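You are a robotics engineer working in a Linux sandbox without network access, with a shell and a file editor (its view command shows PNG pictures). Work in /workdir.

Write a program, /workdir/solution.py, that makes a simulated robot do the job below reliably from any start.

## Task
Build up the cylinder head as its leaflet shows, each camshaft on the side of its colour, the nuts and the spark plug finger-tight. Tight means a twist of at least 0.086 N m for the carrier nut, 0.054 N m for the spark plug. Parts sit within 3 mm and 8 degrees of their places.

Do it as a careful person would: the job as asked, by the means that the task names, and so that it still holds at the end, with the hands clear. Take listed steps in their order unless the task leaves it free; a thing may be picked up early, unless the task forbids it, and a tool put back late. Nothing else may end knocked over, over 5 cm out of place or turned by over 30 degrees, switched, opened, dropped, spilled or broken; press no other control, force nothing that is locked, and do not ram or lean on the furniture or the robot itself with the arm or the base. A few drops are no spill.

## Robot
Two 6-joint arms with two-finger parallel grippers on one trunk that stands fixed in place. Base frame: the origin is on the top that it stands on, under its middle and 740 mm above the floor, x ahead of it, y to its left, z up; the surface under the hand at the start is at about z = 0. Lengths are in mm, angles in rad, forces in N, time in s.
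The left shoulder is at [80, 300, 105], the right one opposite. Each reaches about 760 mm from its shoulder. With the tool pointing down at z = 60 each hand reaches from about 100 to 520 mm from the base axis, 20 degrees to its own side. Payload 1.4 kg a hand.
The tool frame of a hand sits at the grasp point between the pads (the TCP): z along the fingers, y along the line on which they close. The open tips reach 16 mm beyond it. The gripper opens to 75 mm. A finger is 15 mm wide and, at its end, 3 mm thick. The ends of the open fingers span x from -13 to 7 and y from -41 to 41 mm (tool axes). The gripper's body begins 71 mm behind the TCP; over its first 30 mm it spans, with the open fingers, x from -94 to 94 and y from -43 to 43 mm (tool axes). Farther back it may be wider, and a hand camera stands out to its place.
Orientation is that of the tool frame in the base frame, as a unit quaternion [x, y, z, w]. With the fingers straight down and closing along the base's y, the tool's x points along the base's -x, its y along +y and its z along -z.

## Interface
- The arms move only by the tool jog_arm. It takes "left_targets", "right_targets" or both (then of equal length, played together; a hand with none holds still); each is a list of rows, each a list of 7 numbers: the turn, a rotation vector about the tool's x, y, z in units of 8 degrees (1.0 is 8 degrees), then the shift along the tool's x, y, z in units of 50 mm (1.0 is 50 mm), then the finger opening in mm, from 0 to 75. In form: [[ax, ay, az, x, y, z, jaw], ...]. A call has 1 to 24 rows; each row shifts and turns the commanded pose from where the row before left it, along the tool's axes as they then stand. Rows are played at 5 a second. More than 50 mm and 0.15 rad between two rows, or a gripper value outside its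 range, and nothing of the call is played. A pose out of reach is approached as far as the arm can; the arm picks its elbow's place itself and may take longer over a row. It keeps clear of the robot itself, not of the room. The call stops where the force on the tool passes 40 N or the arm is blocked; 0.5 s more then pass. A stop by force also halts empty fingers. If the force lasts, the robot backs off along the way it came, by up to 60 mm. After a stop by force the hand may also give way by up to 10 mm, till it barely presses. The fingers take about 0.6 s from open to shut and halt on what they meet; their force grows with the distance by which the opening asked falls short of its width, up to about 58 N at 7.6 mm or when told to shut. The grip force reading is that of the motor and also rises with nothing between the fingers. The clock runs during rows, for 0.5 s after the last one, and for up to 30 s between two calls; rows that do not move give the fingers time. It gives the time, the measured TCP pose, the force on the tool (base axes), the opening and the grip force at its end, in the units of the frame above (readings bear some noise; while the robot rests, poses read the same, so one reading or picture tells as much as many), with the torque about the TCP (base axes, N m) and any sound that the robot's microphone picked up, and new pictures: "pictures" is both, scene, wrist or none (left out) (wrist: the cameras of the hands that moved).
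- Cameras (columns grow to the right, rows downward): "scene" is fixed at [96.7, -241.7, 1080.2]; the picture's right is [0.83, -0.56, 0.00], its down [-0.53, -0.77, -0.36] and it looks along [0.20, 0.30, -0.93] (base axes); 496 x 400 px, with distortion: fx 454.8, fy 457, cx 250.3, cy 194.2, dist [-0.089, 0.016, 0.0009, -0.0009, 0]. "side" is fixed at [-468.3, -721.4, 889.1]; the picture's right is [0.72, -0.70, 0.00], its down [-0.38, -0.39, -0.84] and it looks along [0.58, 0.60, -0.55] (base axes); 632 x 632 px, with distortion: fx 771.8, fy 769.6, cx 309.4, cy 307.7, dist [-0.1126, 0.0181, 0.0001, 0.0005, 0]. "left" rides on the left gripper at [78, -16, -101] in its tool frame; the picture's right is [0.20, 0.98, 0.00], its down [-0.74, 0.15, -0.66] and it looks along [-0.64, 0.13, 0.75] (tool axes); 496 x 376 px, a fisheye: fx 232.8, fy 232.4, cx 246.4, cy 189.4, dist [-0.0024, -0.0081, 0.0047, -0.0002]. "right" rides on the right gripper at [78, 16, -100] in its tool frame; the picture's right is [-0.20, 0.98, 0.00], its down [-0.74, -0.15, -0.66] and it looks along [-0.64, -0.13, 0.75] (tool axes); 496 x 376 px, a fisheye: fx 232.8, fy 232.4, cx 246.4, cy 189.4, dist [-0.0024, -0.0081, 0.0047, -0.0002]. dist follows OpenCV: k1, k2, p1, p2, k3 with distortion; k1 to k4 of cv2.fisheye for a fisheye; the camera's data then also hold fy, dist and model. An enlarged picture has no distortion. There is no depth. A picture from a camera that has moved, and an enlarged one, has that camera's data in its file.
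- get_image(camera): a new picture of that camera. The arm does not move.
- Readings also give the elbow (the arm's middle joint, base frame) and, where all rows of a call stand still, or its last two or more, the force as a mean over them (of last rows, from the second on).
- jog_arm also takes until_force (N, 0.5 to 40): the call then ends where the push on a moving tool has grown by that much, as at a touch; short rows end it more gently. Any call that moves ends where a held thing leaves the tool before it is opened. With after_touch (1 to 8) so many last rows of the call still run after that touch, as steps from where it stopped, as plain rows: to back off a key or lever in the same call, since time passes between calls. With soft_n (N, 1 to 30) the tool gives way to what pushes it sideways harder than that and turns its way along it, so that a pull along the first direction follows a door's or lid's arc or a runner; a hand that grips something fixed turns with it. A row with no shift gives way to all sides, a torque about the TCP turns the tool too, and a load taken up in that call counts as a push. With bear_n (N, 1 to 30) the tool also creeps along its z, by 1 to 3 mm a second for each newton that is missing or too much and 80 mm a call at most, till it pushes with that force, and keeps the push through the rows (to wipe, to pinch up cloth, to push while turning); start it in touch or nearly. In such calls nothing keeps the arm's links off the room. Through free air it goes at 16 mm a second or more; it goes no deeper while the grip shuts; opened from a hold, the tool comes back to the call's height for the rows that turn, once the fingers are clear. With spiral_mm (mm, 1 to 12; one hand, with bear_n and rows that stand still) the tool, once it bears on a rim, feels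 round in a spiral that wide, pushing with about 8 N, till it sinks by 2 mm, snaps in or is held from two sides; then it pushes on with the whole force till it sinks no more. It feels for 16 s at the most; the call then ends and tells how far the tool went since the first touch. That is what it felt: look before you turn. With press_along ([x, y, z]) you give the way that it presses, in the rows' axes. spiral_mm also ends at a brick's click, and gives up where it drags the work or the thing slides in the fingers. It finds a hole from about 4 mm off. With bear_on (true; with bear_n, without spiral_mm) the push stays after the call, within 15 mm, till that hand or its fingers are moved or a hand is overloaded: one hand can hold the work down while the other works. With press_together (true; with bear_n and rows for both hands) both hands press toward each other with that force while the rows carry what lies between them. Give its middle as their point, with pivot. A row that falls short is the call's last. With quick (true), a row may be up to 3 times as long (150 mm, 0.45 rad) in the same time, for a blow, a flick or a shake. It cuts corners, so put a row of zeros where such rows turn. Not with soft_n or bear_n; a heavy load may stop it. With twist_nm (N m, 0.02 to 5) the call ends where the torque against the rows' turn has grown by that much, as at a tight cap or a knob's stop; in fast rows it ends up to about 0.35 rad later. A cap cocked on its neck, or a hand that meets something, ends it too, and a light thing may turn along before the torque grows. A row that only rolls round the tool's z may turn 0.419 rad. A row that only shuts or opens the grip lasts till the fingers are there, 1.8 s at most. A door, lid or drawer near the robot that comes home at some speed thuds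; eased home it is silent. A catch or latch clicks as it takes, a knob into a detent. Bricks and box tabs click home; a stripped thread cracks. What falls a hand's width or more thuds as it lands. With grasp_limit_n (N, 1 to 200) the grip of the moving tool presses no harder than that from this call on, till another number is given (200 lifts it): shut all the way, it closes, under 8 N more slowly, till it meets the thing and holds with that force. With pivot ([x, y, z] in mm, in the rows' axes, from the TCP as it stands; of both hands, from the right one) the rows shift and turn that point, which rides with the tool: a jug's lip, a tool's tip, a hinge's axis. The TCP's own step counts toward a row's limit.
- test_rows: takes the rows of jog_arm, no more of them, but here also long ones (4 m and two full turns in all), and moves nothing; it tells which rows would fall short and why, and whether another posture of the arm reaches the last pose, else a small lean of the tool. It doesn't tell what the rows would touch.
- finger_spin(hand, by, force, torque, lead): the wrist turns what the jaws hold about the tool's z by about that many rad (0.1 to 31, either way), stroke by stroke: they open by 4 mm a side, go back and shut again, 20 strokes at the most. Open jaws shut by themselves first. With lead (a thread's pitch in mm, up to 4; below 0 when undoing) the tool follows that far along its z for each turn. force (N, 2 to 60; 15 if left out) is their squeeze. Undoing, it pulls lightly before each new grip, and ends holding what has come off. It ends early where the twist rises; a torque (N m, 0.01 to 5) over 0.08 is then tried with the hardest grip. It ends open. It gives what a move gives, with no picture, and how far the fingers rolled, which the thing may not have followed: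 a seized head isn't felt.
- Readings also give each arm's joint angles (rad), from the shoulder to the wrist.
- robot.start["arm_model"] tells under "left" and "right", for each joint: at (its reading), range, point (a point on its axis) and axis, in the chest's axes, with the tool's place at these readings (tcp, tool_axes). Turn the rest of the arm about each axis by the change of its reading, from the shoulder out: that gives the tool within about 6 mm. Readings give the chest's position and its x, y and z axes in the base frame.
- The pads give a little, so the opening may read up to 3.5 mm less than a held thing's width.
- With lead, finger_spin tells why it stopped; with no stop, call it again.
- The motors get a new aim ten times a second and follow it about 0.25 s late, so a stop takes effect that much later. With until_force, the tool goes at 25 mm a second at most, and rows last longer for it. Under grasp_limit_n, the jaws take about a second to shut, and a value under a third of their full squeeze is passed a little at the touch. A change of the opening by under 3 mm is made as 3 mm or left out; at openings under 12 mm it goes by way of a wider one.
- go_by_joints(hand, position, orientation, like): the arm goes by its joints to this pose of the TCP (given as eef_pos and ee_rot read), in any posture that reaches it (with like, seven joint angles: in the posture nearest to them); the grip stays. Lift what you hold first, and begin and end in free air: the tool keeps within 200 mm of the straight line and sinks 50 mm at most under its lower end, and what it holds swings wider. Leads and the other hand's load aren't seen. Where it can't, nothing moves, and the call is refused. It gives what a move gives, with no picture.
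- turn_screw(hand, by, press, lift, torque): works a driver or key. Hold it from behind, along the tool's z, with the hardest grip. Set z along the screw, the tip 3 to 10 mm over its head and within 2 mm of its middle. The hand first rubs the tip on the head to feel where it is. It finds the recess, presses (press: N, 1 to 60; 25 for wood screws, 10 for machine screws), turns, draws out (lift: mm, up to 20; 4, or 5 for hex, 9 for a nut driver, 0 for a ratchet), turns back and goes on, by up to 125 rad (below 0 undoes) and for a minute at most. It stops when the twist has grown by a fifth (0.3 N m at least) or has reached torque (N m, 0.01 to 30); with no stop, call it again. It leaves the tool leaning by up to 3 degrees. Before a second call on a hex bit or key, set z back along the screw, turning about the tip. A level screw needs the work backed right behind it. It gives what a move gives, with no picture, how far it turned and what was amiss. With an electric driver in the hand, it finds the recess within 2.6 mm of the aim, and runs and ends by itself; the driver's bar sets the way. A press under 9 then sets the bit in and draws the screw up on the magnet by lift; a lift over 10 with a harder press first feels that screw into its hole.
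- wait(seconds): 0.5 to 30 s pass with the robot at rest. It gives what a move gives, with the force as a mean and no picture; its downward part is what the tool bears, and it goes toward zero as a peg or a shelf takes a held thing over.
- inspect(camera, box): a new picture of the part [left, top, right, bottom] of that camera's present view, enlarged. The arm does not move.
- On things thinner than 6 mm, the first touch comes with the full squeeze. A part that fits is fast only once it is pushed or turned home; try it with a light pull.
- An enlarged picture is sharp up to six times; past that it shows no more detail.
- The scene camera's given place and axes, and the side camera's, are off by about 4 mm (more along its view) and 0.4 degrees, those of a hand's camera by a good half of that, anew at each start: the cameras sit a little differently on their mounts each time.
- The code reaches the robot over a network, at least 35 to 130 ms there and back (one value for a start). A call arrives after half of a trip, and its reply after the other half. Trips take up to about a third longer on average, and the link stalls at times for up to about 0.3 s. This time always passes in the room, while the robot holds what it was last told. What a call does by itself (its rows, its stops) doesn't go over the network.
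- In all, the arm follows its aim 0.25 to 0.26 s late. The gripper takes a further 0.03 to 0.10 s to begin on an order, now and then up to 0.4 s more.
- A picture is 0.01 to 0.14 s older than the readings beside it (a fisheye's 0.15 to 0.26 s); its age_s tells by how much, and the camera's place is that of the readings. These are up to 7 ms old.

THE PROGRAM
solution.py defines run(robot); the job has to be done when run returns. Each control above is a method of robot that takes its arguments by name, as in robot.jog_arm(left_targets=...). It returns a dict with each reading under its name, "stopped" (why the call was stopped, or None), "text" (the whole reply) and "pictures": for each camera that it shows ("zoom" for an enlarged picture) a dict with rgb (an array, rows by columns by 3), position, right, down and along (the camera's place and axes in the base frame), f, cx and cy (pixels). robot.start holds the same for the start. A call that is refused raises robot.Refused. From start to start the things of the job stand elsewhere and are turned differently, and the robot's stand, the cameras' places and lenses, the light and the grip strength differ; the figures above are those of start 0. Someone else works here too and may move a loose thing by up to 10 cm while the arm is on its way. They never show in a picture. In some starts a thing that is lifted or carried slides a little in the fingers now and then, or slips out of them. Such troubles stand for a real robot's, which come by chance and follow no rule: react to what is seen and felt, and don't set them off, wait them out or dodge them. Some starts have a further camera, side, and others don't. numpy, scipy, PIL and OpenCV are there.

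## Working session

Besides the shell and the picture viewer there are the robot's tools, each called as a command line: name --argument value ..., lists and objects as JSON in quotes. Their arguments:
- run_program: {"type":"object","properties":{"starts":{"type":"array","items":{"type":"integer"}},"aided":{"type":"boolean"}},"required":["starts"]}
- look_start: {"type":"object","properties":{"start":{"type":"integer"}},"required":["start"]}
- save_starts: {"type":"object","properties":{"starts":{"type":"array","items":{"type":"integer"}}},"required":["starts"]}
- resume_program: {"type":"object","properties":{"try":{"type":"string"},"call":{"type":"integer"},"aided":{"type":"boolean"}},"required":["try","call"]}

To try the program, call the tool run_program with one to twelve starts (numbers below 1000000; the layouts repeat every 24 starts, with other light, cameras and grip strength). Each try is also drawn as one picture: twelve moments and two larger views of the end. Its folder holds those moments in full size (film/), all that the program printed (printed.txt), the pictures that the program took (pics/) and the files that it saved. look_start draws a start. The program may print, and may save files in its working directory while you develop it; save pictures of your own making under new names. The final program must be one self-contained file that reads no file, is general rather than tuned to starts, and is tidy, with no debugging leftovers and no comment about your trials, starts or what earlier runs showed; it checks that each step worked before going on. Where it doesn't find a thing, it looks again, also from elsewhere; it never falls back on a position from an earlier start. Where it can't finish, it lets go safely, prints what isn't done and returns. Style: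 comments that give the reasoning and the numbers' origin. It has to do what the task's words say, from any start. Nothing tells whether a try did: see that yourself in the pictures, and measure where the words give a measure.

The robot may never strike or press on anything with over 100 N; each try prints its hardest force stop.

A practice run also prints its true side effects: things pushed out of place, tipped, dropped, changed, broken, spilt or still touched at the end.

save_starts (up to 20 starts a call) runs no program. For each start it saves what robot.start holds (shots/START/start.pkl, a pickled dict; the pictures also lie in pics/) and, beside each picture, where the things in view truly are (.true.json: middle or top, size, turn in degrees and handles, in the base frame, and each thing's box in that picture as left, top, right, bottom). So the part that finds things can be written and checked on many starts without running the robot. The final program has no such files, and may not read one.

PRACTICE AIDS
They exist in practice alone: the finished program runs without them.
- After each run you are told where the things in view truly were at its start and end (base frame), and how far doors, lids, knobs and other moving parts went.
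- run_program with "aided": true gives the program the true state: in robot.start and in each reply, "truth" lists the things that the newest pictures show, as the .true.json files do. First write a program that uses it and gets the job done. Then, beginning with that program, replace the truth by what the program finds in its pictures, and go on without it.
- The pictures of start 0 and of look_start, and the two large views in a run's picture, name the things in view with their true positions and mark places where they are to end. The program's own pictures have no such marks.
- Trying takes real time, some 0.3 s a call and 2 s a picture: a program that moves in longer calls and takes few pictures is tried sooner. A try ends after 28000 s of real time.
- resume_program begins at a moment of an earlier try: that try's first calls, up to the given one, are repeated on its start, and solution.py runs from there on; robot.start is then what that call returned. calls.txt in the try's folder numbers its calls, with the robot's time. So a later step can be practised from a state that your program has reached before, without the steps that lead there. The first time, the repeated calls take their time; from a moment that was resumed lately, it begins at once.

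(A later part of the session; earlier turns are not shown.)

```bash
cd /workdir; cat src/30_view.py src/40_arm.py
```

```text
# ---------------------------------------------------------------------------
# Pictures, and fitting shapes to their edges.
# ---------------------------------------------------------------------------
def camera_pose(picture):
    axes = np.array([picture["right"], picture["down"], picture["along"]], float).T
    u, _, vt = np.linalg.svd(axes)
    return pose(u @ vt, picture["position"])


class View:
    """An enlarged picture (a pinhole view) and the best known pose of its camera."""
    DIRECTIONS = 12

    def __init__(self, picture, camera, screens=()):
        self.rgb = np.asarray(picture["rgb"])
        self.f = float(picture["f"])
        self.centre = np.array([picture["cx"], picture["cy"]], float)
        self.size = np.array(self.rgb.shape[1::-1])
        self.camera = camera
        self.screens = list(screens)          # (shape, pose) of what may stand in the way
        # The root evens out the contrast of edges in shadow and in light.
        tone = cv2.GaussianBlur(np.sqrt(self.rgb.astype(np.float32) * 255), (0, 0), 0.7)
        self.gx = cv2.Scharr(tone, cv2.CV_32F, 1, 0, scale=1 / 32)
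        self.gy = cv2.Scharr(tone, cv2.CV_32F, 0, 1, scale=1 / 32)
        self._maps = {}

    def masked(self, shrink, wanted):
        """A smaller view without screens, which has edges only where the table is wanted and not hidden."""
        size = self.size // shrink
        cx, cy = (self.centre + 0.5) / shrink - 0.5
        rgb = cv2.resize(self.rgb[:shrink * size[1], :shrink * size[0]], size, interpolation=cv2.INTER_AREA)
        view = View({"rgb": rgb, "f": self.f / shrink, "cx": cx, "cy": cy}, self.camera)
        pixels = np.stack(np.meshgrid(*[(np.arange(64) + 0.5) * n / 64 for n in size]), axis=-1)
        points = view.on_plane(pixels.reshape(-1, 2), PLATE_TOP + 4)
        shown = (self.unhidden(points) & wanted(points)).reshape(64, 64).astype(np.uint8)
        view.mask = cv2.resize(cv2.dilate(shown, np.ones((3, 3))), size, interpolation=cv2.INTER_NEAREST)
        view.gx, view.gy = view.gx * view.mask[..., None], view.gy * view.mask[..., None]
        return view

    def project(self, points):
        local = apply(inv(self.camera), points)
        return self.centre + self.f * local[..., :2] / np.maximum(local[..., 2:], 1e-3)

    def inside(self, pixels, margin=2):
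        return ((pixels >= margin) & (pixels <= self.size - 1 - margin)).all(axis=-1)

    def ray(self, pixels):
        xy = (np.asarray(pixels, float) - self.centre) / self.f
        return unit(np.concatenate([xy, np.ones_like(xy[..., :1])], axis=-1)) @ self.camera[:3, :3].T

    def on_plane(self, pixels, z):
        eye, ray = self.camera[:3, 3], self.ray(pixels)
        return eye + ray * (z - eye[2]) / np.minimum(ray[..., 2:], -1e-3)

    def scale(self, point):
        """Pixels to the millimetre at a point."""
        return self.f / max(apply(inv(self.camera), point)[2], 1e-3)

    def colours(self, points, measure):
        """A measure of the colour at each of some points; 0 outside the picture."""
        pixels = self.project(np.reshape(points, (1, -1, 3))).astype(np.float32)
        return measure(cv2.remap(self.rgb, pixels, None, cv2.INTER_LINEAR)[0])

    def unhidden(self, points):
        return unhidden(self.screens, self.camera[:3, 3], points)

    def outline(self, shape, T):
        """A shape's visible edge samples: own points, pixels, and normals in the picture."""
        points, tangents = shape.edges(apply(inv(T), self.camera[:3, 3]))
        world = apply(T, points)
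        pixels = self.project(world)
        along = unit(self.project(world + 0.1 * tangents @ T[:3, :3].T) - pixels)
        keep = self.inside(pixels)
        keep[keep] = self.unhidden(world[keep])
        return points[keep], pixels[keep], along[keep, ::-1] * (1, -1)

    def _slopes(self, pixels):
        flat = pixels.reshape(len(pixels), -1, 2).astype(np.float32)
        return [cv2.remap(g, flat, None, cv2.INTER_LINEAR).reshape(*pixels.shape[:-1], 3)
                for g in (self.gx, self.gy)]

    def nearest_edges(self, pixels, normals, reach):
        """For each sample the offset of the best edge along its normal, and its strength (0..1)."""
        steps = np.arange(-reach - 0.5, reach + 0.75, 0.5)
        tangents = normals[:, ::-1] * (-1, 1)
        grid = (pixels[:, None, None] + steps[:, None, None] * normals[:, None, None]
                + np.array([-1.5, 0, 1.5])[:, None] * tangents[:, None, None])
        gx, gy = (g.mean(axis=2) for g in self._slopes(grid))
        across = norm(gx * normals[:, None, :1] + gy * normals[:, None, 1:])
        along = norm(gx * tangents[:, None, :1] + gy * tangents[:, None, 1:])
        before, at, after = across[:, :-2], across[:, 1:-1], across[:, 2:]
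        # An edge counts by how far its slope across outweighs twice its slope along;
        # the grain of the pictures reaches about 2.
        clear = np.maximum(at - 2 * along[:, 1:-1] - 1.5, 0)
        strength = np.where((at >= before) & (at > after), clear / (clear + 4), 0)
        best = np.argmax(strength * np.exp(-0.5 * (steps[1:-1] / (0.7 * reach)) ** 2), axis=1)
        i = np.arange(len(best)), best
        bend = np.minimum(before[i] - 2 * at[i] + after[i], -1e-6)
        return steps[1:-1][best] + np.clip(0.25 * (before[i] - after[i]) / bend, -0.5, 0.5), strength[i]

    def support(self, shape, T, within=0.3):
        """The share of a shape's visible samples with an edge within so many mm, and their count."""
        _, pixels, normals = self.outline(shape, T)
        if len(pixels) < 8:
            return 0.0, len(pixels)
        reach = max(1.0, round(2 * within * self.scale(T[:3, 3])) / 2)
        _, strength = self.nearest_edges(pixels, normals, reach)
        return float(np.minimum(strength / 0.4, 1).mean()), len(pixels)

    def edge_maps(self, spread):
        """For each direction, how much better an edge of it is near a pixel than is usual there."""
        if spread not in self._maps:
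            maps = []
            xx, xy, yy = ((a * b).sum(axis=2) for a, b in
                          ((self.gx, self.gx), (self.gx, self.gy), (self.gy, self.gy)))
            disc = cv2.getStructuringElement(cv2.MORPH_ELLIPSE, (2 * spread + 1,) * 2)
            for k in range(self.DIRECTIONS):
                c, s = math.cos(k * np.pi / self.DIRECTIONS), math.sin(k * np.pi / self.DIRECTIONS)
                across = np.maximum(c * c * xx + 2 * c * s * xy + s * s * yy, 0)
                clear = np.maximum(np.sqrt(across) - 2 * np.sqrt(np.maximum(xx + yy - across, 0)) - 1.5, 0)
                near = cv2.GaussianBlur(cv2.dilate(clear / (clear + 4), disc), (0, 0), 0.5 + spread / 2)
                maps.append(near - 0.7 * cv2.blur(near, (12 * spread + 9,) * 2))
            self._maps[spread] = np.array(maps)
        return self._maps[spread]

    def slide(self, shape, T, reach, spread):
        """How well the outline fits at each shift of up to reach pixels: an array, rows down."""
        _, pixels, normals = self.outline(shape, T)
        score = np.zeros((2 * reach + 1,) * 2, np.float32)
        maps = self.edge_maps(spread)
        kinds = np.round(np.arctan2(normals[:, 1], normals[:, 0]) * self.DIRECTIONS / np.pi).astype(int)
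        for (x, y), kind in zip(np.round(pixels).astype(int), kinds % self.DIRECTIONS):
            x0, y0 = max(x - reach, 0), max(y - reach, 0)
            part = maps[kind, y0:y + reach + 1, x0:x + reach + 1]
            x0, y0 = x0 - x + reach, y0 - y + reach
            score[y0:y0 + part.shape[0], x0:x0 + part.shape[1]] += part
        return score / max(len(pixels), 8)


def peaks(score, count, apart):
    """The best local maxima of a score map as (value, (x, y) from the map's middle)."""
    tops = np.argwhere(score >= cv2.dilate(score, np.ones((2 * apart + 1,) * 2, np.uint8)))
    values = score[tuple(tops.T)]
    return [(float(values[i]), tops[i, ::-1] - np.array(score.shape[::-1]) // 2)
            for i in np.argsort(-values)[:count]]


def doubt(T, spread, frame=None):
    """Covariance of a pose in its own axes, from three shifts and three turns in another frame's."""
    if frame is None:
        frame = pose(None, T[:3, 3])
    rel = inv(T) @ frame
    carry = np.zeros((6, 6))
    carry[:3, :3] = carry[3:, 3:] = rel[:3, :3]
    carry[:3, 3:] = np.cross(rel[:3, 3], rel[:3, :3].T).T
    return carry @ np.diag(np.square(spread)) @ carry.T


def fit(views, shape, T, covariance, reaches, start=None):
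    """Move a shape onto the edges in some views.

    T is where it is expected and covariance how far off that may be; reaches are the distances
    in mm over which edges are sought, round by round. Gives the pose and its information matrix
    from the pictures alone.
    """
    prior = np.linalg.inv(covariance)
    now = T if start is None else start
    information = np.zeros((6, 6))
    for reach in reaches:
        slopes, misses, weights, widths = [], [], [], []
        for view in views:
            points, pixels, normals = view.outline(shape, now)
            if len(points) < 6:
                continue
            in_pixels = max(1.5, round(2 * reach * view.scale(now[:3, 3])) / 2)
            miss, strength = view.nearest_edges(pixels, normals, in_pixels)
            to_camera = inv(view.camera) @ now
            local = apply(to_camera, points)
            pull = np.c_[normals, -(normals * local[:, :2]).sum(axis=1) / local[:, 2]]
            pull = (pull * view.f / local[:, 2:]) @ to_camera[:3, :3]
            slopes.append(np.c_[pull, np.cross(points, pull)])
            misses.append(miss)
            weights.append(strength)
            widths.append(np.full(len(miss), max(0.5, in_pixels / 4)))
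        if not slopes:
            break
        slopes, misses, weights, widths = map(np.concatenate, (slopes, misses, weights, widths))
        off, step = to_step(inv(T) @ now), np.zeros(6)
        for slack in (4, 2, 1, 1, 1):
            w = weights / (1 + ((misses - slopes @ step) / (slack * widths)) ** 2) ** 2 / (2 * widths) ** 2
            information = slopes.T @ (slopes * w[:, None])
            step = np.linalg.solve(information + prior, slopes.T @ (w * misses) - prior @ off)
        now = now @ from_step(step)
    return now, information


def search(view, shape, guesses, reach, covariance, anchor=(0, 0, 0), level=True, keep=4, fine=True):
    """Find a shape within reach (mm) of one of some poses: (support, pose, information), best first.

    The outline is slid over the picture and the best few places are fitted. With level the
    shape slides at its height, else square to the line of sight. anchor is its middle.
    """
    found, eye = [], view.camera[:3, 3]
    for T in guesses:
        middle = apply(T, anchor)
        scale = view.scale(middle)
        spread = int(np.clip(round(0.6 * scale), 1, 4))
        for value, offset in peaks(view.slide(shape, T, int(reach * scale) + 1, spread), keep, 2 * spread + 1):
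            pixel = view.project(middle) + offset
            moved = view.on_plane(pixel, middle[2]) if level else eye + view.ray(pixel) * norm(middle - eye)
            found.append((value, shift(*(moved - middle)) @ T, max(1.0, 2.5 / scale)))
    results = []
    for _, T, wide in sorted(found, key=lambda f: -f[0])[:keep]:
        reaches = wide * np.array([2, 1.5, 1, 0.6, 0.4, 0.3] if fine else [1.5, 1, 0.6])
        T, information = fit([view], shape, T, covariance(T), reaches)
        results.append((view.support(shape, T)[0], T, information))
    return sorted(results, key=lambda r: -r[0])


def raw_pixels(lens, local):
    """Where points in a camera's frame lie in its plain, distorted picture."""
    off_axis, k = norm(local[..., :2])[..., None] + 1e-9, lens["dist"]
    if lens["model"] == "fisheye":
        a = np.arctan2(off_axis, local[..., 2:])
        radius = a * (1 + k[0] * a ** 2 + k[1] * a ** 4 + k[2] * a ** 6 + k[3] * a ** 8)
    else:
        a = np.minimum(off_axis / np.maximum(local[..., 2:], 1e-3), 1.2)
        radius = a * (1 + k[0] * a ** 2 + k[1] * a ** 4)
    return local[..., :2] / off_axis * radius * (lens["f"], lens["fy"]) + (lens["cx"], lens["cy"])


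def enlarge(robot, name, camera, point, radius):
    """An enlarged picture of a ball round a point, or None if little of it is in view."""
    lens = robot.start["pictures"][name]
    local = apply(inv(camera), point)
    across = turn_onto(EZ, unit(local))[:3, :2]
    rim = raw_pixels(lens, local + polygon(radius, 16) @ across.T)
    size = lens["rgb"].shape[1::-1]
    low, high = np.clip(rim.min(axis=0), 0, size), np.clip(rim.max(axis=0) + 1, 0, size)
    if local[2] <= 0 or (high - low < np.maximum(0.4 * np.ptp(rim, axis=0), 12)).any():
        return None
    return robot.inspect(camera=name, box=[int(v) for v in (*low, *high)])["pictures"]["zoom"]


def in_sight(robot, name, camera, points, margin):
    """Which points lie in a camera's plain picture, by a margin of pixels."""
    lens = robot.start["pictures"][name]
    local = apply(inv(camera), points)
    pixels, size = raw_pixels(lens, local), np.array(lens["rgb"].shape[1::-1])
    return (local[:, 2] > 0) & ((pixels > margin) & (pixels < size - margin)).all(axis=1)


# ---------------------------------------------------------------------------
# The arms. Joints, in this order: base, shoulder, elbow, wrist pitch, wrist
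# side, roll. Link lengths and ranges are those of robot.start["arm_model"].
# ---------------------------------------------------------------------------
JOINT_LOW = np.array([-2.58, -1.535, 0.40, -1.535, -1.535, -2.059])
JOINT_HIGH = np.array([2.58, 2.059, 3.054, 1.535, 1.535, 2.059])
SHOULDER_OUT, UPPER_ARM, WRIST_LINK = 20.0, 264.0, 74.0
FOREARM, FOREARM_BEND = math.hypot(60, 245), math.atan2(60, 245)
TCP_FROM_WRIST = np.array([44.0, 0.0, 166.3])
# A joint rests short of its command by its friction: half widths of that dead band (rad).
DEAD_BAND = np.array([12, 24, 21, 22, 22, 16]) * 1e-3
HOLD = 0.5                                        # share of it kept at rest, to keep the gears in mesh
JOINT_MARGIN = 0.05                               # leaves room for the command to lead the joint
STEP_NOISE = 2.0e-3                               # how exactly a joint can be stepped (rad)
# A link trails its motor by this share of the motor's lag, the base by its gears' play at most.
GIVE = np.array([0.7, 0.04, 0.04, 0.04, 0.15, 0.12])
MOST_GIVE = np.array([4, 10, 10, 10, 20, 20]) * 1e-3
SHOULDER_FLEX = 7.5e-3                            # further sag with the upper arm level (rad)


class Trouble(Exception):
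    """A step did not work as planned."""


def link_frames(q, base):
    """The frame after each joint, and last the tool's."""
    frames = [shift(*base) @ rot_z(q[0])]
    for step in (shift(SHOULDER_OUT) @ rot_y(q[1]), shift(z=UPPER_ARM) @ rot_y(q[2]),
                 shift(-60, 0, 245) @ rot_y(q[3]), shift(z=WRIST_LINK) @ rot_x(q[4]), rot_z(q[5]),
                 shift(*TCP_FROM_WRIST)):
        frames.append(frames[-1] @ step)
    return frames


def forward(q, base):
    return link_frames(q, base)[-1]


def inverse(T, base):
    """The joints for a tool pose, elbow up, or None where the arm is too short."""
    x, y, z = T[:3, 3] - T[:3, :3] @ TCP_FROM_WRIST - base
    turn = math.atan2(y, x)
    local = rot_z(-turn)[:3, :3] @ T[:3, :3]
    pitch = math.atan2(local[0, 2], local[2, 2]) % (2 * math.pi)
    out = math.hypot(x, y) - SHOULDER_OUT - WRIST_LINK * math.sin(pitch)
    up = z - WRIST_LINK * math.cos(pitch)
    c = (out * out + up * up - UPPER_ARM ** 2 - FOREARM ** 2) / (2 * UPPER_ARM * FOREARM)
    if abs(c) > 1:
        return None
    bend = math.acos(c)
    shoulder = math.atan2(out, up) - math.atan2(FOREARM * math.sin(bend), UPPER_ARM + FOREARM * c)
    elbow = bend + FOREARM_BEND
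    return np.array([turn, shoulder, elbow, pitch - shoulder - elbow,
                     -math.asin(np.clip(local[1, 2], -1, 1)), math.atan2(local[1, 0], local[1, 1])])


def jacobian(q, base, point):
    """Shift of a point of the tool, and the tool's turn, for each joint (base axes)."""
    frames = link_frames(q, base)
    axes = [F[:3, k] for F, k in zip(frames, (2, 1, 1, 1, 0, 2))]
    return np.array([np.r_[np.cross(a, point - F[:3, 3]), a] for F, a in zip(frames, axes)]).T


def as_row(step, jaw):
    return [*(step[3:] / (8 * DEG)).tolist(), *(step[:3] / 50).tolist(), float(jaw)]


def tool_down(point, yaw=0.0, lean=0.0):
    """A tool pose: the fingers point down and lean toward the direction yaw, away from the camera."""
    return shift(*point) @ rot_z(yaw) @ rot_y(np.pi - lean)


class Arm:
    """One arm: what it was told, what it reads, and where its hand truly is."""

    def __init__(self, robot, name):
        self.robot, self.name = robot, name
        start = robot.start
        self.base = np.r_[start["arm_model"][name]["point"][0][:2], start["chest position"][2]].round()
        self.offsets = np.zeros(6)                # true joint angles less the read ones
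        self.foot = self.base                     # where the arm truly stands
        self.bias = np.eye(4)                     # what a picture says is left over, here and now
        self.calibrated = False
        self.centre, self.width = np.zeros(6), DEAD_BAND.copy()     # command less reading, at rest
        self.way = np.zeros(6)                    # the way each joint was last driven
        self.command = None                       # as joints; aim is the same as a pose
        self.read(start)
        self.command, self.aim, self.sure = self.q, forward(self.q, self.base), False
        self.jaw = min(self.gap, 75.0)
        self.mount = inv(forward(self.q, self.base)) @ camera_pose(start["pictures"][name])
        self.part, self.hold = None, None         # what it holds, and that part's pose in the tool frame

    def read(self, reply):
        angles = reply[self.name + "_joint angles"]
        side = -1 if self.name == "left" else 1
        q = np.array([side * angles[0], angles[1], angles[3], angles[4],
                      side * (angles[5] - np.pi / 2), side * angles[6]])
        # The angles are good to 0.6 mrad and the tool's place to 0.2 mm; both are made use of.
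        T = forward(q, self.base)
        slopes = jacobian(q, self.base, T[:3, 3])[:3] * 0.6e-3
        q += 0.6e-3 * slopes.T @ np.linalg.solve(slopes @ slopes.T + 0.2 ** 2 * np.eye(3),
                                                 reply[self.name + "_eef_pos"] - T[:3, 3])
        if self.command is not None:
            q -= np.clip(GIVE * (self.command - q), -MOST_GIVE, MOST_GIVE)
        self.q, self.gap, self.reply = q, reply[self.name + "_finger_gap"], reply

    # -- where the hand truly is -------------------------------------------------------------
    @staticmethod
    def sagged(q):
        return q + np.array([0, SHOULDER_FLEX * math.sin(q[1]), 0, 0, 0, 0])

    def pose_at(self, q):
        return self.bias @ forward(self.sagged(q) + self.offsets, self.foot)

    @property
    def pose(self):
        return self.pose_at(self.q)

    def joints_for(self, T, margin=JOINT_MARGIN):
        """The readings at which the tool truly has this pose, or None if it is out of reach."""
        q = inverse(inv(self.bias) @ T, self.foot)
        if q is None:
            return None
        q = 2 * q - self.sagged(q) - self.offsets
        return q if (q > JOINT_LOW + margin).all() and (q < JOINT_HIGH - margin).all() else None

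    def reach(self, point):
        return math.hypot(point[0] - self.base[0], point[1] - self.base[1])

    def around(self, azimuth, reach, z):
        return np.array([self.base[0] + reach * math.cos(azimuth), self.base[1] + reach * math.sin(azimuth), z])

    def azimuth(self, point):
        return math.atan2(point[1] - self.base[1], point[0] - self.base[0])

    # -- commands ----------------------------------------------------------------------------
    def anchor(self):
        """Make the command exactly known again. The hand must be in free air."""
        q = np.clip(self.q + self.centre, JOINT_LOW + 0.02, JOINT_HIGH - 0.02)
        T = forward(q, self.base)
        try:
            reply = self.robot.go_by_joints(hand=self.name, position=T[:3, 3].round(1).tolist(),
                                            orientation=Rotation.from_matrix(T[:3, :3]).as_quat().tolist(),
                                            like=list(self.reply[self.name + "_joint angles"]))
        except self.robot.Refused:
            return
        self.command, self.aim, self.sure = q, T, not reply["stopped"]
        self.read(reply)

    def rows(self, commands, jaws):
        """The rows for some joint commands, a long one split, and the commanded pose they end at."""
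        rows, here, before = [], self.aim, self.command
        for q, jaw in zip(commands, jaws):
            whole = to_step(inv(here) @ forward(q, self.base))
            n = int(max(norm(whole[:3]) / 45, norm(whole[3:]) / 0.14)) + 1
            for k in range(1, n + 1):
                step = to_step(inv(here) @ forward(before + (q - before) * k / n, self.base))
                # The robot rounds each row to 0.1 mm; so must this account, or it would drift.
                step = np.r_[step[:3].round(1), step[3:].round(4)]
                rows.append(as_row(step, jaw))
                here = here @ from_step(step)
            before = q
        return rows, here

    def allowed(self, path):
        """Whether the robot, which keeps clear of itself, would let the arm pass through these joints."""
        marks = path[::-(len(path) // 24 + 1)][::-1]
        poses = [self.aim] + [forward(q + self.centre, self.base) for q in marks]
        rows = [as_row(to_step(inv(A) @ B), self.jaw) for A, B in zip(poses, poses[1:])]
        return "every row" in self.robot.test_rows(**{self.name + "_targets": rows})["text"]

    def play(self, commands, jaws=None):
        """Play joint commands, a row each."""
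        commands = [np.clip(q, JOINT_LOW + 0.004, JOINT_HIGH - 0.004) for q in commands]
        jaws = jaws or [self.jaw] * len(commands)
        rows, self.aim = self.rows(commands, jaws)
        self.command, self.jaw = commands[-1], jaws[-1]
        for k in range(0, len(rows), 24):
            reply = self.robot.jog_arm(**{self.name + "_targets": rows[k:k + 24]})
            self.read(reply)
            if reply["stopped"] or "out of reach" in reply["text"]:
                self.lose_count(reply)
                if reply["stopped"] or k + 24 < len(rows):
                    raise Trouble(f"the {self.name} arm was stopped: {reply['stopped'] or 'out of reach'}")

    def lose_count(self, reply):
        """After a stop or a row that fell short, the command is only known to be near the reading."""
        self.command, self.sure = None, False
        self.read(reply)
        self.command = self.q + (0 if reply["stopped"] else self.centre + HOLD * self.way * self.width)
        self.aim = forward(self.command, self.base)

    def leading(self, path):
        """Commands that lead each joint along a path by its dead band, and the last ways driven."""
        commands, driven, before = [], np.zeros(6), self.q
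        for q in path:
            moves = np.abs(q - before) > 7e-4
            driven = np.where(moves, np.sign(q - before), driven)
            before = np.where(moves, q, before)
            commands.append(q + self.centre + np.where(driven, driven, HOLD * self.way) * self.width)
        return commands, driven

    def follow(self, path, free=True, jaw=None):
        """Move through joint angles, a row each, the jaws first. In free air the dead bands are learnt."""
        before, waiting = self.q, []
        if jaw is not None:
            self.jaw, waiting = jaw, [self.command] * 2
        commands, driven = self.leading(path)
        self.way = np.where(driven, driven, self.way)
        # Three more rows let the arm arrive; then the lead is eased, or the joints would creep on.
        self.play(waiting + commands + commands[-1:] * 2 + [path[-1] + self.centre + HOLD * self.way * self.width])
        if free and self.sure:
            moved = np.abs(self.q - before) > 1.5e-3
            # A joint that stuck needs a little more than it was given.
            short = np.where(moved, np.clip(path[-1] - self.q, -0.03, 0.03), driven * 2.5e-3) * (driven != 0)
            self.centre += np.where(moved, 0.4, 0.7) * short
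            self.width = np.clip(self.width + 0.25 * driven * short, 0.6 * DEAD_BAND, 1.6 * DEAD_BAND)

    def line(self, goal, step=12.0, start=None):
        """Joint readings along a straight line to a true pose, easing out; None if out of reach."""
        start = self.pose if start is None else start
        whole = to_step(inv(start) @ goal)
        n = int(max(norm(whole[:3]) / step, norm(whole[3:]) / (step / 150))) + 1
        shares = [k / n for k in range(1, n)] + ([1 - 0.3 / n] if n > 1 else []) + [1]
        path = [self.joints_for(start @ from_step(whole * share), 0.02) for share in shares]
        return None if any(q is None for q in path) else path

    def move(self, goal, step=12.0, free=True):
        path = self.line(goal, step)
        if path is None:
            raise Trouble(f"the {self.name} arm cannot reach along a line")
        self.follow(path, free)

    def error(self, goal, point):
        """What a point of the tool (tool frame) and the tool's turn lack of a pose, in base axes."""
        now = self.pose
        return np.r_[apply(goal, point) - apply(now, point), to_step(goal @ inv(now))[3:]]

    def correction(self, goal, point, limits):
        """The joint step that best makes up an error.

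        Each joint that is moved lands a little off, so only those are moved that are worth it:
        in the end just the wrist, whose levers are short.
        """
        lack = self.error(goal, point) / limits
        slopes = jacobian(self.q + self.offsets, self.foot, apply(inv(self.bias) @ self.pose, point)) / limits[:, None]
        best = np.inf, None
        for count in range(1, 7):
            for joints in map(list, itertools.combinations(range(6), count)):
                step = np.zeros(6)
                step[joints] = np.linalg.lstsq(slopes[:, joints], lack, rcond=None)[0]
                cost = norm(lack - slopes @ step) ** 2 + ((STEP_NOISE * slopes[:, joints]) ** 2).sum()
                if cost < best[0] and (np.abs(self.q + step - (JOINT_LOW + JOINT_HIGH) / 2)
                                       < (JOINT_HIGH - JOINT_LOW) / 2 - 0.02).all():
                    best = cost, step
        if best[1] is None:
            raise Trouble(f"the {self.name} arm is at a joint's limit")
        return best[1]

    def settle(self, goal, point, sideways, height, tilt=1.0 * DEG, turn=1.5 * DEG, tries=8):
        """Bring a point of the tool to where a pose has it. Tells whether that came within the limits."""
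        limits = np.array([sideways, sideways, height, tilt, tilt, turn])
        learnt = self.centre.copy(), self.width.copy()
        for _ in range(tries):
            lack = self.error(goal, point) / limits
            if max(norm(lack[:2]), abs(lack[2]), norm(lack[3:5]), abs(lack[5])) <= 1:
                return True
            self.follow([self.q + self.correction(goal, point, limits)])
        # Something may be in the way, and its push is not to be taken for the joints' friction.
        self.centre, self.width = learnt
        return False

    def grip(self, opening):
        self.play([self.command] * 2, [opening] * 2)

    def release(self, opening):
        """Open the jaws, but first command the middle of every dead band, so that the arm does not spring."""
        self.play([self.q + self.centre] * 4, [self.jaw] * 2 + [opening] * 2)

    # -- the camera --------------------------------------------------------------------------
    @property
    def camera(self):
        return self.pose @ self.mount

    def look(self, point, radius):
        """An enlarged view of a ball round a point."""
        picture = enlarge(self.robot, self.name, self.camera, point, radius)
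        if picture is None:
            raise Trouble(f"the {self.name} hand's camera does not face what it is to look at")
        return View(picture, self.camera, self.screens())

    def limbs(self):
        """The whole arm, as it stands in a fixed camera's way."""
        s = Shape(10.0)
        joints = [F[:3, 3] for F in link_frames(self.q, self.base)]
        for a, b in zip(joints[1:], joints[2:]):
            if norm(b - a) > 1:
                s.prism(shift(*a) @ turn_onto(EZ, unit(b - a)), 42, -30, norm(b - a) + 30)
        return s, np.eye(4)

    def screens(self):
        """The hand, and what it holds."""
        held = [(self.part.shape, self.pose @ self.hold)] if self.part else []
        return [(hand_shape(round(self.gap)), self.pose)] + held
```

```bash
cd /workdir; cat src/45_space.py src/50_calibrate.py src/55_kinds.py src/60_survey.py
```

```text
# ---------------------------------------------------------------------------
# Keeping clear of things, and ways through the free space.
# ---------------------------------------------------------------------------
class Thing:
    """A shape at a pose."""

    def __init__(self, shape, T):
        self.shape, self.pose = shape, T


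class Space:
    """What a hand has to keep clear of: things as clouds of points, big plain ones as solids."""
    ENOUGH = 20.0                                 # clearances are not worked out beyond this

    def __init__(self, things, blocks):
        self.cloud = np.vstack([apply(t.pose, t.shape.skin) for t in things])
        self.blocks = blocks

    def near(self, point, radius=330.0):
        part = Space.__new__(Space)
        part.cloud, part.blocks = self.cloud[norm(self.cloud - point) < radius], self.blocks
        return part

    def clearance(self, solids, T):
        """The least distance from solids, given in the frame T, to anything but the table."""
        corners = np.vstack([solid.corners for solid in solids])
        world = apply(T, corners)
        least = min([self.ENOUGH] + [block.distance(world).min() for block in self.blocks])
        points = self.cloud[self.cloud[:, 2] > world[:, 2].min() - least]
        points = apply(inv(T), points)
        points = points[((points > corners.min(axis=0) - least) & (points < corners.max(axis=0) + least)).all(axis=1)]
        for solid in solids:
            close = points[((points > solid.low - least) & (points < solid.high + least)).all(axis=1)]
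            if len(close):
                least = min(least, solid.distance(close).min())
        return least


def hand_solids(arm, gap):
    return hand_shape(round(gap)).solids + [camera_solid(arm.name)]


def lowest(solids, T):
    return min(apply(T, solid.corners)[:, 2].min() for solid in solids)


def moving_solids(arm):
    """The hand and what it holds, in the tool frame."""
    solids = hand_solids(arm, max(arm.gap, arm.jaw))
    if arm.part:
        solids = solids + [Solid(apply(arm.hold, arm.part.shape.corners))]
    return solids


def lifted(arm, T, rise, farthest=np.inf):
    """Joints for a pose raised by so much, with the tool leaning outward as far as the reach demands.

    Close to the arm's foot the hand also moves out as it rises, or it would meet the shoulder.
    """
    azimuth, reach = arm.azimuth(T[:3, 3]), arm.reach(T[:3, 3])
    reach += np.clip(np.clip(reach, 230, farthest) - reach, -1.5 * rise, 1.5 * rise)
    T = pose(T[:3, :3], arm.around(azimuth, reach, T[2, 3] + rise))
    place = shift(*T[:3, 3]) @ rot_z(azimuth)
    for lean in np.arange(0, 70, 4) * DEG:
        q = arm.joints_for(place @ rot_y(-lean) @ inv(place) @ T)
        if q is not None:
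            return q
    return None


def joint_line(arm, a, b, step):
    """Rows from one set of joints to another, so that the tool goes at most step mm in each."""
    marks = [forward(a + (b - a) * k / 4, arm.base) for k in range(5)]
    steps = np.array([to_step(inv(A) @ B) for A, B in zip(marks, marks[1:])])
    n = int(4 * max(norm(steps[:, :3]).max() / step, norm(steps[:, 3:]).max() / (step / 280))) + 1
    return [a + (b - a) * k / n for k in range(1, n + 1)]


def route(arm, goal, space):
    """Rows of joints to goal: up, across and down, no higher than it takes to pass over everything."""
    solids = moving_solids(arm)

    def room(q):
        T = arm.pose_at(q)
        return min(space.clearance(solids, T), lowest(solids, T))

    ends = [(q, arm.pose_at(q)) for q in (arm.q, goal)]
    # The arm trails a quick move by up to a centimetre; near its ends it goes slowly.
    needs = [min(8.0, room(q) - 1.0) for q, _ in ends]
    for farthest, height in itertools.product((np.inf, 380), (0, 45, 75, 110, 150, 190, 230)):
        tops = [q if lowest(solids, T) >= height else lifted(arm, T, height - lowest(solids, T), farthest)
                for q, T in ends]
        if any(q is None for q in tops):
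            continue
        legs = ((arm.q, tops[0], needs[0]), (tops[0], tops[1], 14.0), (tops[1], goal, needs[1]))
        if all(room(q) >= need for a, b, need in legs for q in joint_line(arm, a, b, 16.0)):
            rows = []
            for (a, b, _), step in zip(legs, (24.0, 36.0, 20.0)):
                if np.abs(b - a).max() > 1e-4:
                    leg = joint_line(arm, a, b, step)
                    last = leg[-2] if len(leg) > 1 else a
                    rows += leg[:-1] + [0.3 * last + 0.7 * b, b]
            if arm.allowed(rows or [goal]):
                return rows or [goal]
    stuck(arm, goal, space)  # DEV
    raise Trouble(f"the {arm.name} arm has no clear way")


# ---------------------------------------------------------------------------
# Calibration. The hand and its camera lie some degrees off the readings, as
# if each joint's zero were off; views of the head tell by how much.
# ---------------------------------------------------------------------------
OFFSET_SPREAD = np.array([8, 10, 10, 20, 40, 60]) * 1e-3
FOOT_SPREAD = np.array([10, 10, 6])               # takes up the fixed camera's error too
HEAD_MIDDLE = (0, 0, 75)


def find_mount(arm):
    """Place the camera in the tool frame by how it sees its own open fingers."""
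    view = arm.look(apply(arm.pose, (0, 0, 2)), 58)
    view.screens = []
    found = search(view, hand_shape(round(arm.gap)), [arm.pose], 6,
                   lambda T: doubt(T, [3, 3, 3, 1e-4, 1e-4, 1e-4]), (0, 0, 10), level=False)
    support, T, _ = found[0]
    if support > 0.6:
        arm.mount = inv(T) @ arm.camera
    return support > 0.6


def solve_offsets(arm, sightings, head):
    """Fit an arm's offsets, and its foot's place, to (link angles, head in the tool frame) pairs."""
    # A single view is good to about 0.4 mm and 0.1 degree, the joints' play included.
    noise = np.array([0.4, 0.4, 0.4, 0.002, 0.002, 0.002])
    spread = np.r_[OFFSET_SPREAD, FOOT_SPREAD]

    def misses(x):
        return np.concatenate([to_step(inv(forward(links + x[:6], arm.base + x[6:])) @ head @ inv(seen)) / noise
                               for links, seen in sightings] + [x / spread])

    x = least_squares(misses, np.r_[arm.offsets, arm.foot - arm.base], x_scale=spread, loss="soft_l1", f_scale=2.0).x
    arm.offsets, arm.foot = x[:6], arm.base + x[6:]
    log("  resid", np.abs(misses(x)[:-9].reshape(-1, 6)).max(axis=0))  # DEV


# ---------------------------------------------------------------------------
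# The kinds of parts: how each can lie, how it can be held, how it is seated.
# ---------------------------------------------------------------------------
SPINS = [rot_z(k * 15 * DEG) for k in range(24)]
ANY_SPIN = [(0.0, T) for T in SPINS]
# Far off, the fingers have to lean outward; close to the arm's foot, inward.
PITCHES = (0.1, 0.25, 0.4, 0.55, 0.7, 0.85, -0.1, -0.3, -0.45, -0.6, -0.75)
ROLL_STEP = 12 * DEG                              # between the sides from which a camshaft may be taken
UPSIDE_DOWN, ON_ITS_SIDE = rot_y(np.pi), rot_y(np.pi / 2)


class Grasp:
    """The tool's pose in a part's frame, the width it closes on, and how much less it is liked."""

    def __init__(self, T, width, cost=0.0):
        self.pose, self.width, self.cost = T, width, cost


def pinch(floor, pitch):
    """A pinch across y, the fingers pitched toward x, their lowest corner at the height floor."""
    return tool_down((0, 0, floor + BLADE_FRONT * abs(math.sin(pitch))), 0, pitch) @ shift(z=-TIP_Z)


def upright_grasps(floor, width):
    return [Grasp(pinch(floor, pitch), width, 3 * (pitch - 0.2) ** 2) for pitch in PITCHES]


def camshaft_grasps():
    """Pinches of a lobe, from any side of it and with the camera toward either end."""
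    grasps = []
    for roll in np.arange(-15, 15) * ROLL_STEP:
        # The jaws meet the base circle, or on one side the nose.
        nose = -LOBE_RISE * math.sin(roll)
        low, high = min(-LOBE_BASE, nose - LOBE_NOSE), max(LOBE_BASE, nose + LOBE_NOSE)
        floor = -7.0 if high - low < 2 * LOBE_BASE + 0.1 else min(-7.0, LOBE_RISE * math.cos(roll) - 3.5)
        for y, side, pitch in itertools.product((VALVE_Y, -VALVE_Y), SIGNS, (0.0, 0.2, 0.4)):
            T = rot_y(roll) @ shift((low + high) / 2, y) @ rot_z(side * np.pi / 2) @ pinch(floor, pitch)
            # The lobe nearer the sprocket is nearer the centre of mass.
            grasps.append(Grasp(T, high - low, pitch + (y < 0) * 1.5 + (high - low - 2 * LOBE_BASE) / 5))
    return grasps


class Kind:
    """What all parts of a kind share.

    shape and outline are a fine and a quick model; least is the share of their edges that a
    picture must bear out (shiny steel shows fewer of them); turns leave a part as it was; seatings are
    the (cost, turn) with which it may sit in its seat; entry is how far above that seat it
    first meets the head; thread is (how far it screws down, its pitch).
    """

    def __init__(self, name, count, shape, outline, least, middle, grasps=(), turns=(np.eye(4),), seatings=(),
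                 entry=0.0, thread=None):
        self.name, self.count, self.shape, self.outline, self.least = name, count, shape, outline, least
        self.middle, self.radius = np.array(middle, float), norm(shape.corners - middle).max()
        self.grasps, self.turns, self.seatings, self.entry, self.thread = grasps, turns, seatings, entry, thread
        self.long = self.radius > 50
        self.rests, self.falls = [], []

    def rest(self, turn=np.eye(4), period=0, raised=0.0, fallen=False):
        """Add a way to lie, which looks the same again after period degrees about the vertical."""
        corners = apply(turn, self.shape.corners)
        x, y, _ = apply(turn, self.middle)
        (self.falls if fallen else self.rests).append(
            (shift(-x, -y, raised - corners[:, 2].min()) @ turn, period * DEG))
        return self


TAPPET = Kind("tappet", 4, tappet_shape(1.5), tappet_shape(2.5), 0.5, (0, 0, 11), upright_grasps(14.0, 26.0),
              SPINS, ANY_SPIN, 17.5).rest()
PLUG = Kind("spark plug", 1, plug_shape(1.5), plug_shape(2.5), 0.42, (0, 0, 36), upright_grasps(47.0, 10.6),
            SPINS, ANY_SPIN, 10.8, (6.0, 1.0)).rest(raised=11.0)
DOWEL = Kind("dowel", 2, dowel_shape(1.0), dowel_shape(1.5), 0.6, (0, 0, 12), upright_grasps(13.5, 10.0),
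             SPINS, ANY_SPIN, 11.0).rest()
CARRIER = Kind("carrier", 2, carrier_shape(2.0), carrier_shape(4.0), 0.6, (0, 0, 9), upright_grasps(4.0, 18.0),
               SPINS[::12], ANY_SPIN[::12], 31.0).rest(period=180)
NUT = Kind("nut", 4, nut_shape(1.0), nut_shape(1.5), 0.5, (0, 0, 5.5), upright_grasps(3.2, 12.8),
           SPINS[::4], ANY_SPIN, 13.0, (8.1, 1.25)).rest(period=60)
CAMSHAFT = Kind("camshaft", 2, camshaft_shape(2.0), camshaft_shape(4.0, any_roll=True), 0.38, (0, 9, 0), camshaft_grasps(),
                seatings=ANY_SPIN[:1], entry=13.0)
CAMSHAFT.rest(rot_x(6.6 * DEG), period=360).rest(period=360, raised=8.5)
CAMSHAFT_ANY_ROLL = camshaft_shape(2.0, any_roll=True)
RACK = Kind("camshaft rest", 1, rack_shape(3.0), rack_shape(5.0), 0.55, (0, 0, 10)).rest(period=180)
RACK_SLOTS = [turn @ shift(x, 0, 34) for turn in SPINS[::12] for x in (-42, 42)]
STAND = Kind("plug stand", 1, stand_shape(2.0), stand_shape(4.0), 0.55, (0, 0, 12)).rest(period=180)
KINDS = (CAMSHAFT, RACK, CARRIER, STAND, PLUG, TAPPET, NUT, DOWEL)         # the largest first


class Part(Thing):
    def __init__(self, kind, T, support=1.0, colour=None):
        super().__init__(kind.shape, T)
        self.kind, self.support, self.colour = kind, support, colour
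        self.seated = self.tight = False
        self.tries = self.misses = 0              # how often it was gone for, and did not go in

    @property
    def middle(self):
        return apply(self.pose, self.kind.middle)


# ---------------------------------------------------------------------------
# Finding things.
# ---------------------------------------------------------------------------
HEAD = head_shape()
# The head is bolted to its bench, so the bench's fittings are given in the head's frame: its
# top, the mat of the gearbox kit beside it, and the foot of that kit's leaflet.
BENCH_LOW, BENCH_HIGH = np.array([-400, -460]), np.array([330, 315])
MAT = (-158, -900), (128, -313)
OTHER_LEAFLET = shift(201, -640), 265


def leaflet_shape(half_width):
    """An A3 card that leans back by 30 degrees on its prop. Origin under the middle of its lower edge."""
    s = Shape(8.0)
    s.line(*[(x, y, z) for x, y, z in ((0, -210, 2), (0, 210, 2), (148.5, 210, 259), (148.5, -210, 259), (0, -210, 2))])
    s.solids.append(Solid([(x, y, z) for y in (-half_width, half_width) for x, z in ((0, 0), (156, 270), (165, 0))]))
    return s


class Bench:
    """The free part of the bench top, and what stands round it."""

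    def __init__(self, head, leaflet):
        self.head = head
        # A leaflet that was not made out is taken to fill all the room that there is for it.
        self.leaflets = [(leaflet, 216) if leaflet is not None else (head @ shift(195, 22), 280),
                         (head @ OTHER_LEAFLET[0], OTHER_LEAFLET[1])]
        mat = Shape(10.0)
        mat.box((*MAT[0], 0), (*MAT[1], 55))
        mat.box((-60, -640, 0), (60, -480, 200))  # the gearbox shaft that stands on it
        self.fittings = [(mat, head)] + [(leaflet_shape(half), T) for T, half in self.leaflets]
        self.blocks = [Solid(apply(T, solid.corners)) for shape, T in self.fittings for solid in shape.solids]

    def free(self, points, margin=0.0):
        """Whether points are over the free bench top or the head's plate, at least margin inside."""
        xy = apply(inv(self.head), points)[..., :2]
        free = np.minimum(xy - BENCH_LOW, BENCH_HIGH - xy).min(axis=-1) > margin
        taken = [(self.head, *MAT), (self.head, (-68, -60), (68, 60))]
        for T, low, high in taken + [(T, (4, -half + 10), (165, half - 10)) for T, half in self.leaflets]:
            xy = apply(inv(T), points)[..., :2]
            free &= np.maximum(low - xy, xy - high).max(axis=-1) > margin
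        return free


class FixedCamera:
    def __init__(self, robot, name):
        self.robot, self.name = robot, name
        self.camera = camera_pose(robot.start["pictures"][name])

    def look(self, point, radius):
        picture = enlarge(self.robot, self.name, self.camera, point, radius)
        return picture and View(picture, self.camera)


def grid(xs, ys, z=0.0):
    return np.stack([*np.meshgrid(xs, ys, indexing="ij"), np.full((len(xs), len(ys)), z)], axis=-1)


def blueness(rgb):
    """From -1 for pure red to 1 for pure blue; the 30 quiets the grain in the dark."""
    rgb = np.asarray(rgb, float)
    return (rgb[..., 2] - rgb[..., 0]) / (rgb[..., 2] + rgb[..., 0] + 30)


def redness(rgb):
    """Red against green, for the wood has nearly as little blue in it as red paint has."""
    rgb = np.asarray(rgb, float)
    return (rgb[..., 0] - rgb[..., 1]) / (rgb[..., 0] + rgb[..., 1] + 30)


def yellowness(rgb):
    rgb = np.asarray(rgb, float)
    return (rgb[..., 1] - rgb[..., 2]) / (rgb[..., 1] + rgb[..., 2] + 30)


# Where a part is coloured, and for each colour its measure and the least that this has to be.
PAINT = {CAMSHAFT: ([(x, y, z) for y, radius in ((-3, 5), (3, 5), (73, 19)) for x, z in polygon(radius, 12)],
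                    (("blue", blueness, 0.12), ("red", redness, 0.22))),
         DOWEL: ([(x, y, z) for z in (6, 12, 18) for x, y in polygon(2.5, 6)], (("brass", yellowness, 0.2),))}


def colour_of(view, kind, T):
    """The colour that a part has in a view, if it is one that its kind comes in."""
    marks, colours = PAINT[kind]
    marks = apply(T, marks)
    marks = marks[view.inside(view.project(marks))]
    for colour, measure, least in colours:
        if len(marks): log("  paint", kind.name, T[:3, 3].round(), colour, np.percentile(view.colours(marks, measure), 60))  # DEV
        if len(marks) and (view.colours(marks, measure) > least).mean() > 0.4:
            return colour
    return None


def blue_places(eye):
    """Where within the arms' reach a camera sees something like the head's blue base plate."""
    picture = eye.robot.get_image(camera=eye.name)["pictures"][eye.name]
    points = grid(np.arange(100, 701, 5), np.arange(-750, 751, 5), PLATE_TOP)
    pixels = raw_pixels(picture, apply(inv(eye.camera), points)).astype(np.float32)
    blue = np.clip(blueness(cv2.remap(picture["rgb"], pixels, None, cv2.INTER_LINEAR)) - 0.15, 0, 0.15)
    # Only the plate's border shows: between squares of about 195 and 115 mm.
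    score = cv2.boxFilter(blue, -1, (39, 39), normalize=False) - cv2.boxFilter(blue, -1, (23, 23), normalize=False)
    middle = np.array(score.shape) // 2
    return [points[tuple(middle + offset[::-1])]
            for value, offset in peaks(cv2.GaussianBlur(score, (0, 0), 3).astype(np.float32), 3, 20) if value > 1]


def label_balance(view, head):
    """Above 0 where the label on the head's +x side is the bluer one."""
    return sum(a * view.colours(apply(head, grid(a * np.arange(61, 70, 2), np.arange(-22, 23, 4), DECK_TOP)),
                                blueness).mean() for a in SIGNS)


def spot_head(eye):
    """The head's pose as one camera sees it, or None."""
    for place in blue_places(eye):
        view = eye.look(place + (0, 0, 50), 190)
        if view is None:
            continue
        guesses = [shift(*place[:2]) @ rot_z(a * DEG) for a in range(-88, 92, 4)]
        support, head, _ = search(view, HEAD, guesses, 70, lambda T: doubt(T, [15, 15, 0.1, 0.002, 0.002, 0.06]),
                                  HEAD_MIDDLE)[0]
        log("head", eye.name, support, head[:2, 3], heading(head) / DEG, label_balance(view, head))  # DEV
        if support > 0.45:
            return head if label_balance(view, head) > 0 else head @ rot_z(np.pi)
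    return None


def spot_leaflet(eye, head):
    """The pose of the head's leaflet, which stands somewhere behind it, or None."""
    view = eye.look(apply(head, (275, 30, 130)), 330)
    if view is None:
        return None
    guesses = [head @ shift(205, y) @ rot_z(a * DEG) for y in (0, 80) for a in range(-6, 7, 3)]
    support, T, _ = search(view, leaflet_shape(200), guesses, 70,
                           lambda T: doubt(T, [15, 15, 0.1, 0.002, 0.002, 0.05]), (70, 0, 130))[0]
    show(view, [(leaflet_shape(200), T)], "leaflet")  # DEV
    log("leaflet", view.support(leaflet_shape(200), T, 2.0), (inv(head) @ T)[:3, 3], heading(T) / DEG)  # DEV
    return T if view.support(leaflet_shape(200), T, 2.0)[0] > 0.5 else None


def tiles(eye, points, radius):
    """Middles of as few enlarged pictures of this radius as show all of some points that are in view."""
    lens = eye.robot.start["pictures"][eye.name]
    points = points[in_sight(eye.robot, eye.name, eye.camera, points, 4)]
    local = apply(inv(eye.camera), points)
    pixels = raw_pixels(lens, local)
    # The pictures overlap, so that a thing on a border is whole in one of them.
    spans = 0.85 * radius * lens["f"] / norm(local)
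    covers = np.abs(pixels[:, None] - pixels).max(axis=2, initial=0) < spans[:, None]
    left, middles = np.ones(len(points), bool), []
    while left.any():
        # Points that few pictures can show count for more, or they would be left for pictures of their own.
        best = np.argmax(covers[:, left] @ (1.0 / covers[:, left].sum(axis=0)) ** 2)
        middles.append(points[best])
        left &= ~covers[best]
    return middles


def lying_doubt(T, kind, sideways, height, tilt, turn):
    """Covariance of a part that lies somewhere, turning about its middle."""
    return doubt(T, [sideways, sideways, height, tilt, tilt, turn], shift(*apply(T, kind.middle)))


def likely_poses(view, kind, rests):
    """Poses at which a part, lying in one of some ways, fits a masked view best, the best first."""
    found = []
    # Within about 5 degrees of a line of sight a thing looks the same, so a template is slid no farther.
    cells = np.ceil(view.size / view.f / (0.3 if kind.long else 0.18)).astype(int)
    span = view.size / cells
    for cell in itertools.product(*map(range, cells)):
        pixel = (np.array(cell) + 0.5) * span
        (x0, y0), (x1, y1) = (pixel - span / 2).astype(int), (pixel + span / 2).astype(int)
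        if view.mask[y0:y1, x0:x1].mean() < 0.03:
            continue
        scale = view.scale(view.on_plane(pixel, 0))
        spread = int(np.clip(round(scale * (3.0 if kind.long else 0.8)), 1, 3))
        guesses = []
        for T, period in rests:
            headings = np.linspace(0, period, 1 + int(period * kind.radius * scale / (3 * spread)), endpoint=False)
            place = shift(*view.on_plane(pixel, apply(T, kind.middle)[2])[:2])
            guesses += [place @ rot_z(a) @ T for a in headings]
        scores = np.array([view.slide(kind.outline, T, int(span.max() / 2) + 2, spread) for T in guesses])
        for value, offset in peaks(scores.max(axis=0), 4, int(6 * scale) + 1):
            x, y = offset + scores.shape[1] // 2
            T = guesses[np.argmax(scores[:, y, x])]
            middle = apply(T, kind.middle)
            if value > 0.15:
                found.append((value, shift(*(view.on_plane(pixel + offset, middle[2]) - middle)) @ T))
    return [T for _, T in sorted(found, key=lambda f: -f[0])]


def sweep(view, kind, guesses, bench):
    """The parts of a kind that a view shows at or near some poses."""
    eye, parts, tried = view.camera[:3, 3], [], []
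    for T in guesses:
        middle = apply(T, kind.middle)
        nearer = (eye - middle) * PLATE_TOP / (eye - middle)[2]
        if not kind.long and kind is not PLUG and np.abs(apply(inv(bench.head), middle + nearer)[:2]).max() < PLATE_HALF:
            T, middle = shift(*nearer) @ T, middle + nearer         # it stands on the head's plate
        if len(tried) > 2 * kind.count + 3:
            break
        # What is made of the edges of a larger thing lies behind or inside that thing.
        if (not bench.free(middle) or any(norm(middle - other) < 6 for other in tried)
                or not kind.long and not view.unhidden(middle[None])[0]):
            continue
        tried.append(middle)
        loose = (6.0, 0.08) if kind is CAMSHAFT else (0.1, 0.002)
        T, _ = fit([view], kind.outline, T, lying_doubt(T, kind, 4, *loose, 0.15),
                   (5, 4, 3, 2, 1.5, 1) if kind.long else (1.5, 1, 0.7))
        support, count = view.support(kind.outline, T, 0.6)
        if support > kind.least and count > 0.55 * len(kind.outline.edges(apply(inv(T), eye))[0]):
            parts.append(Part(kind, T, support, colour_of(view, kind, T) if kind in PAINT else None))
            parts[-1].share = count / len(kind.outline.edges(apply(inv(T), eye))[0])  # DEV
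    return [part for part in parts if part.colour or kind not in PAINT]
```

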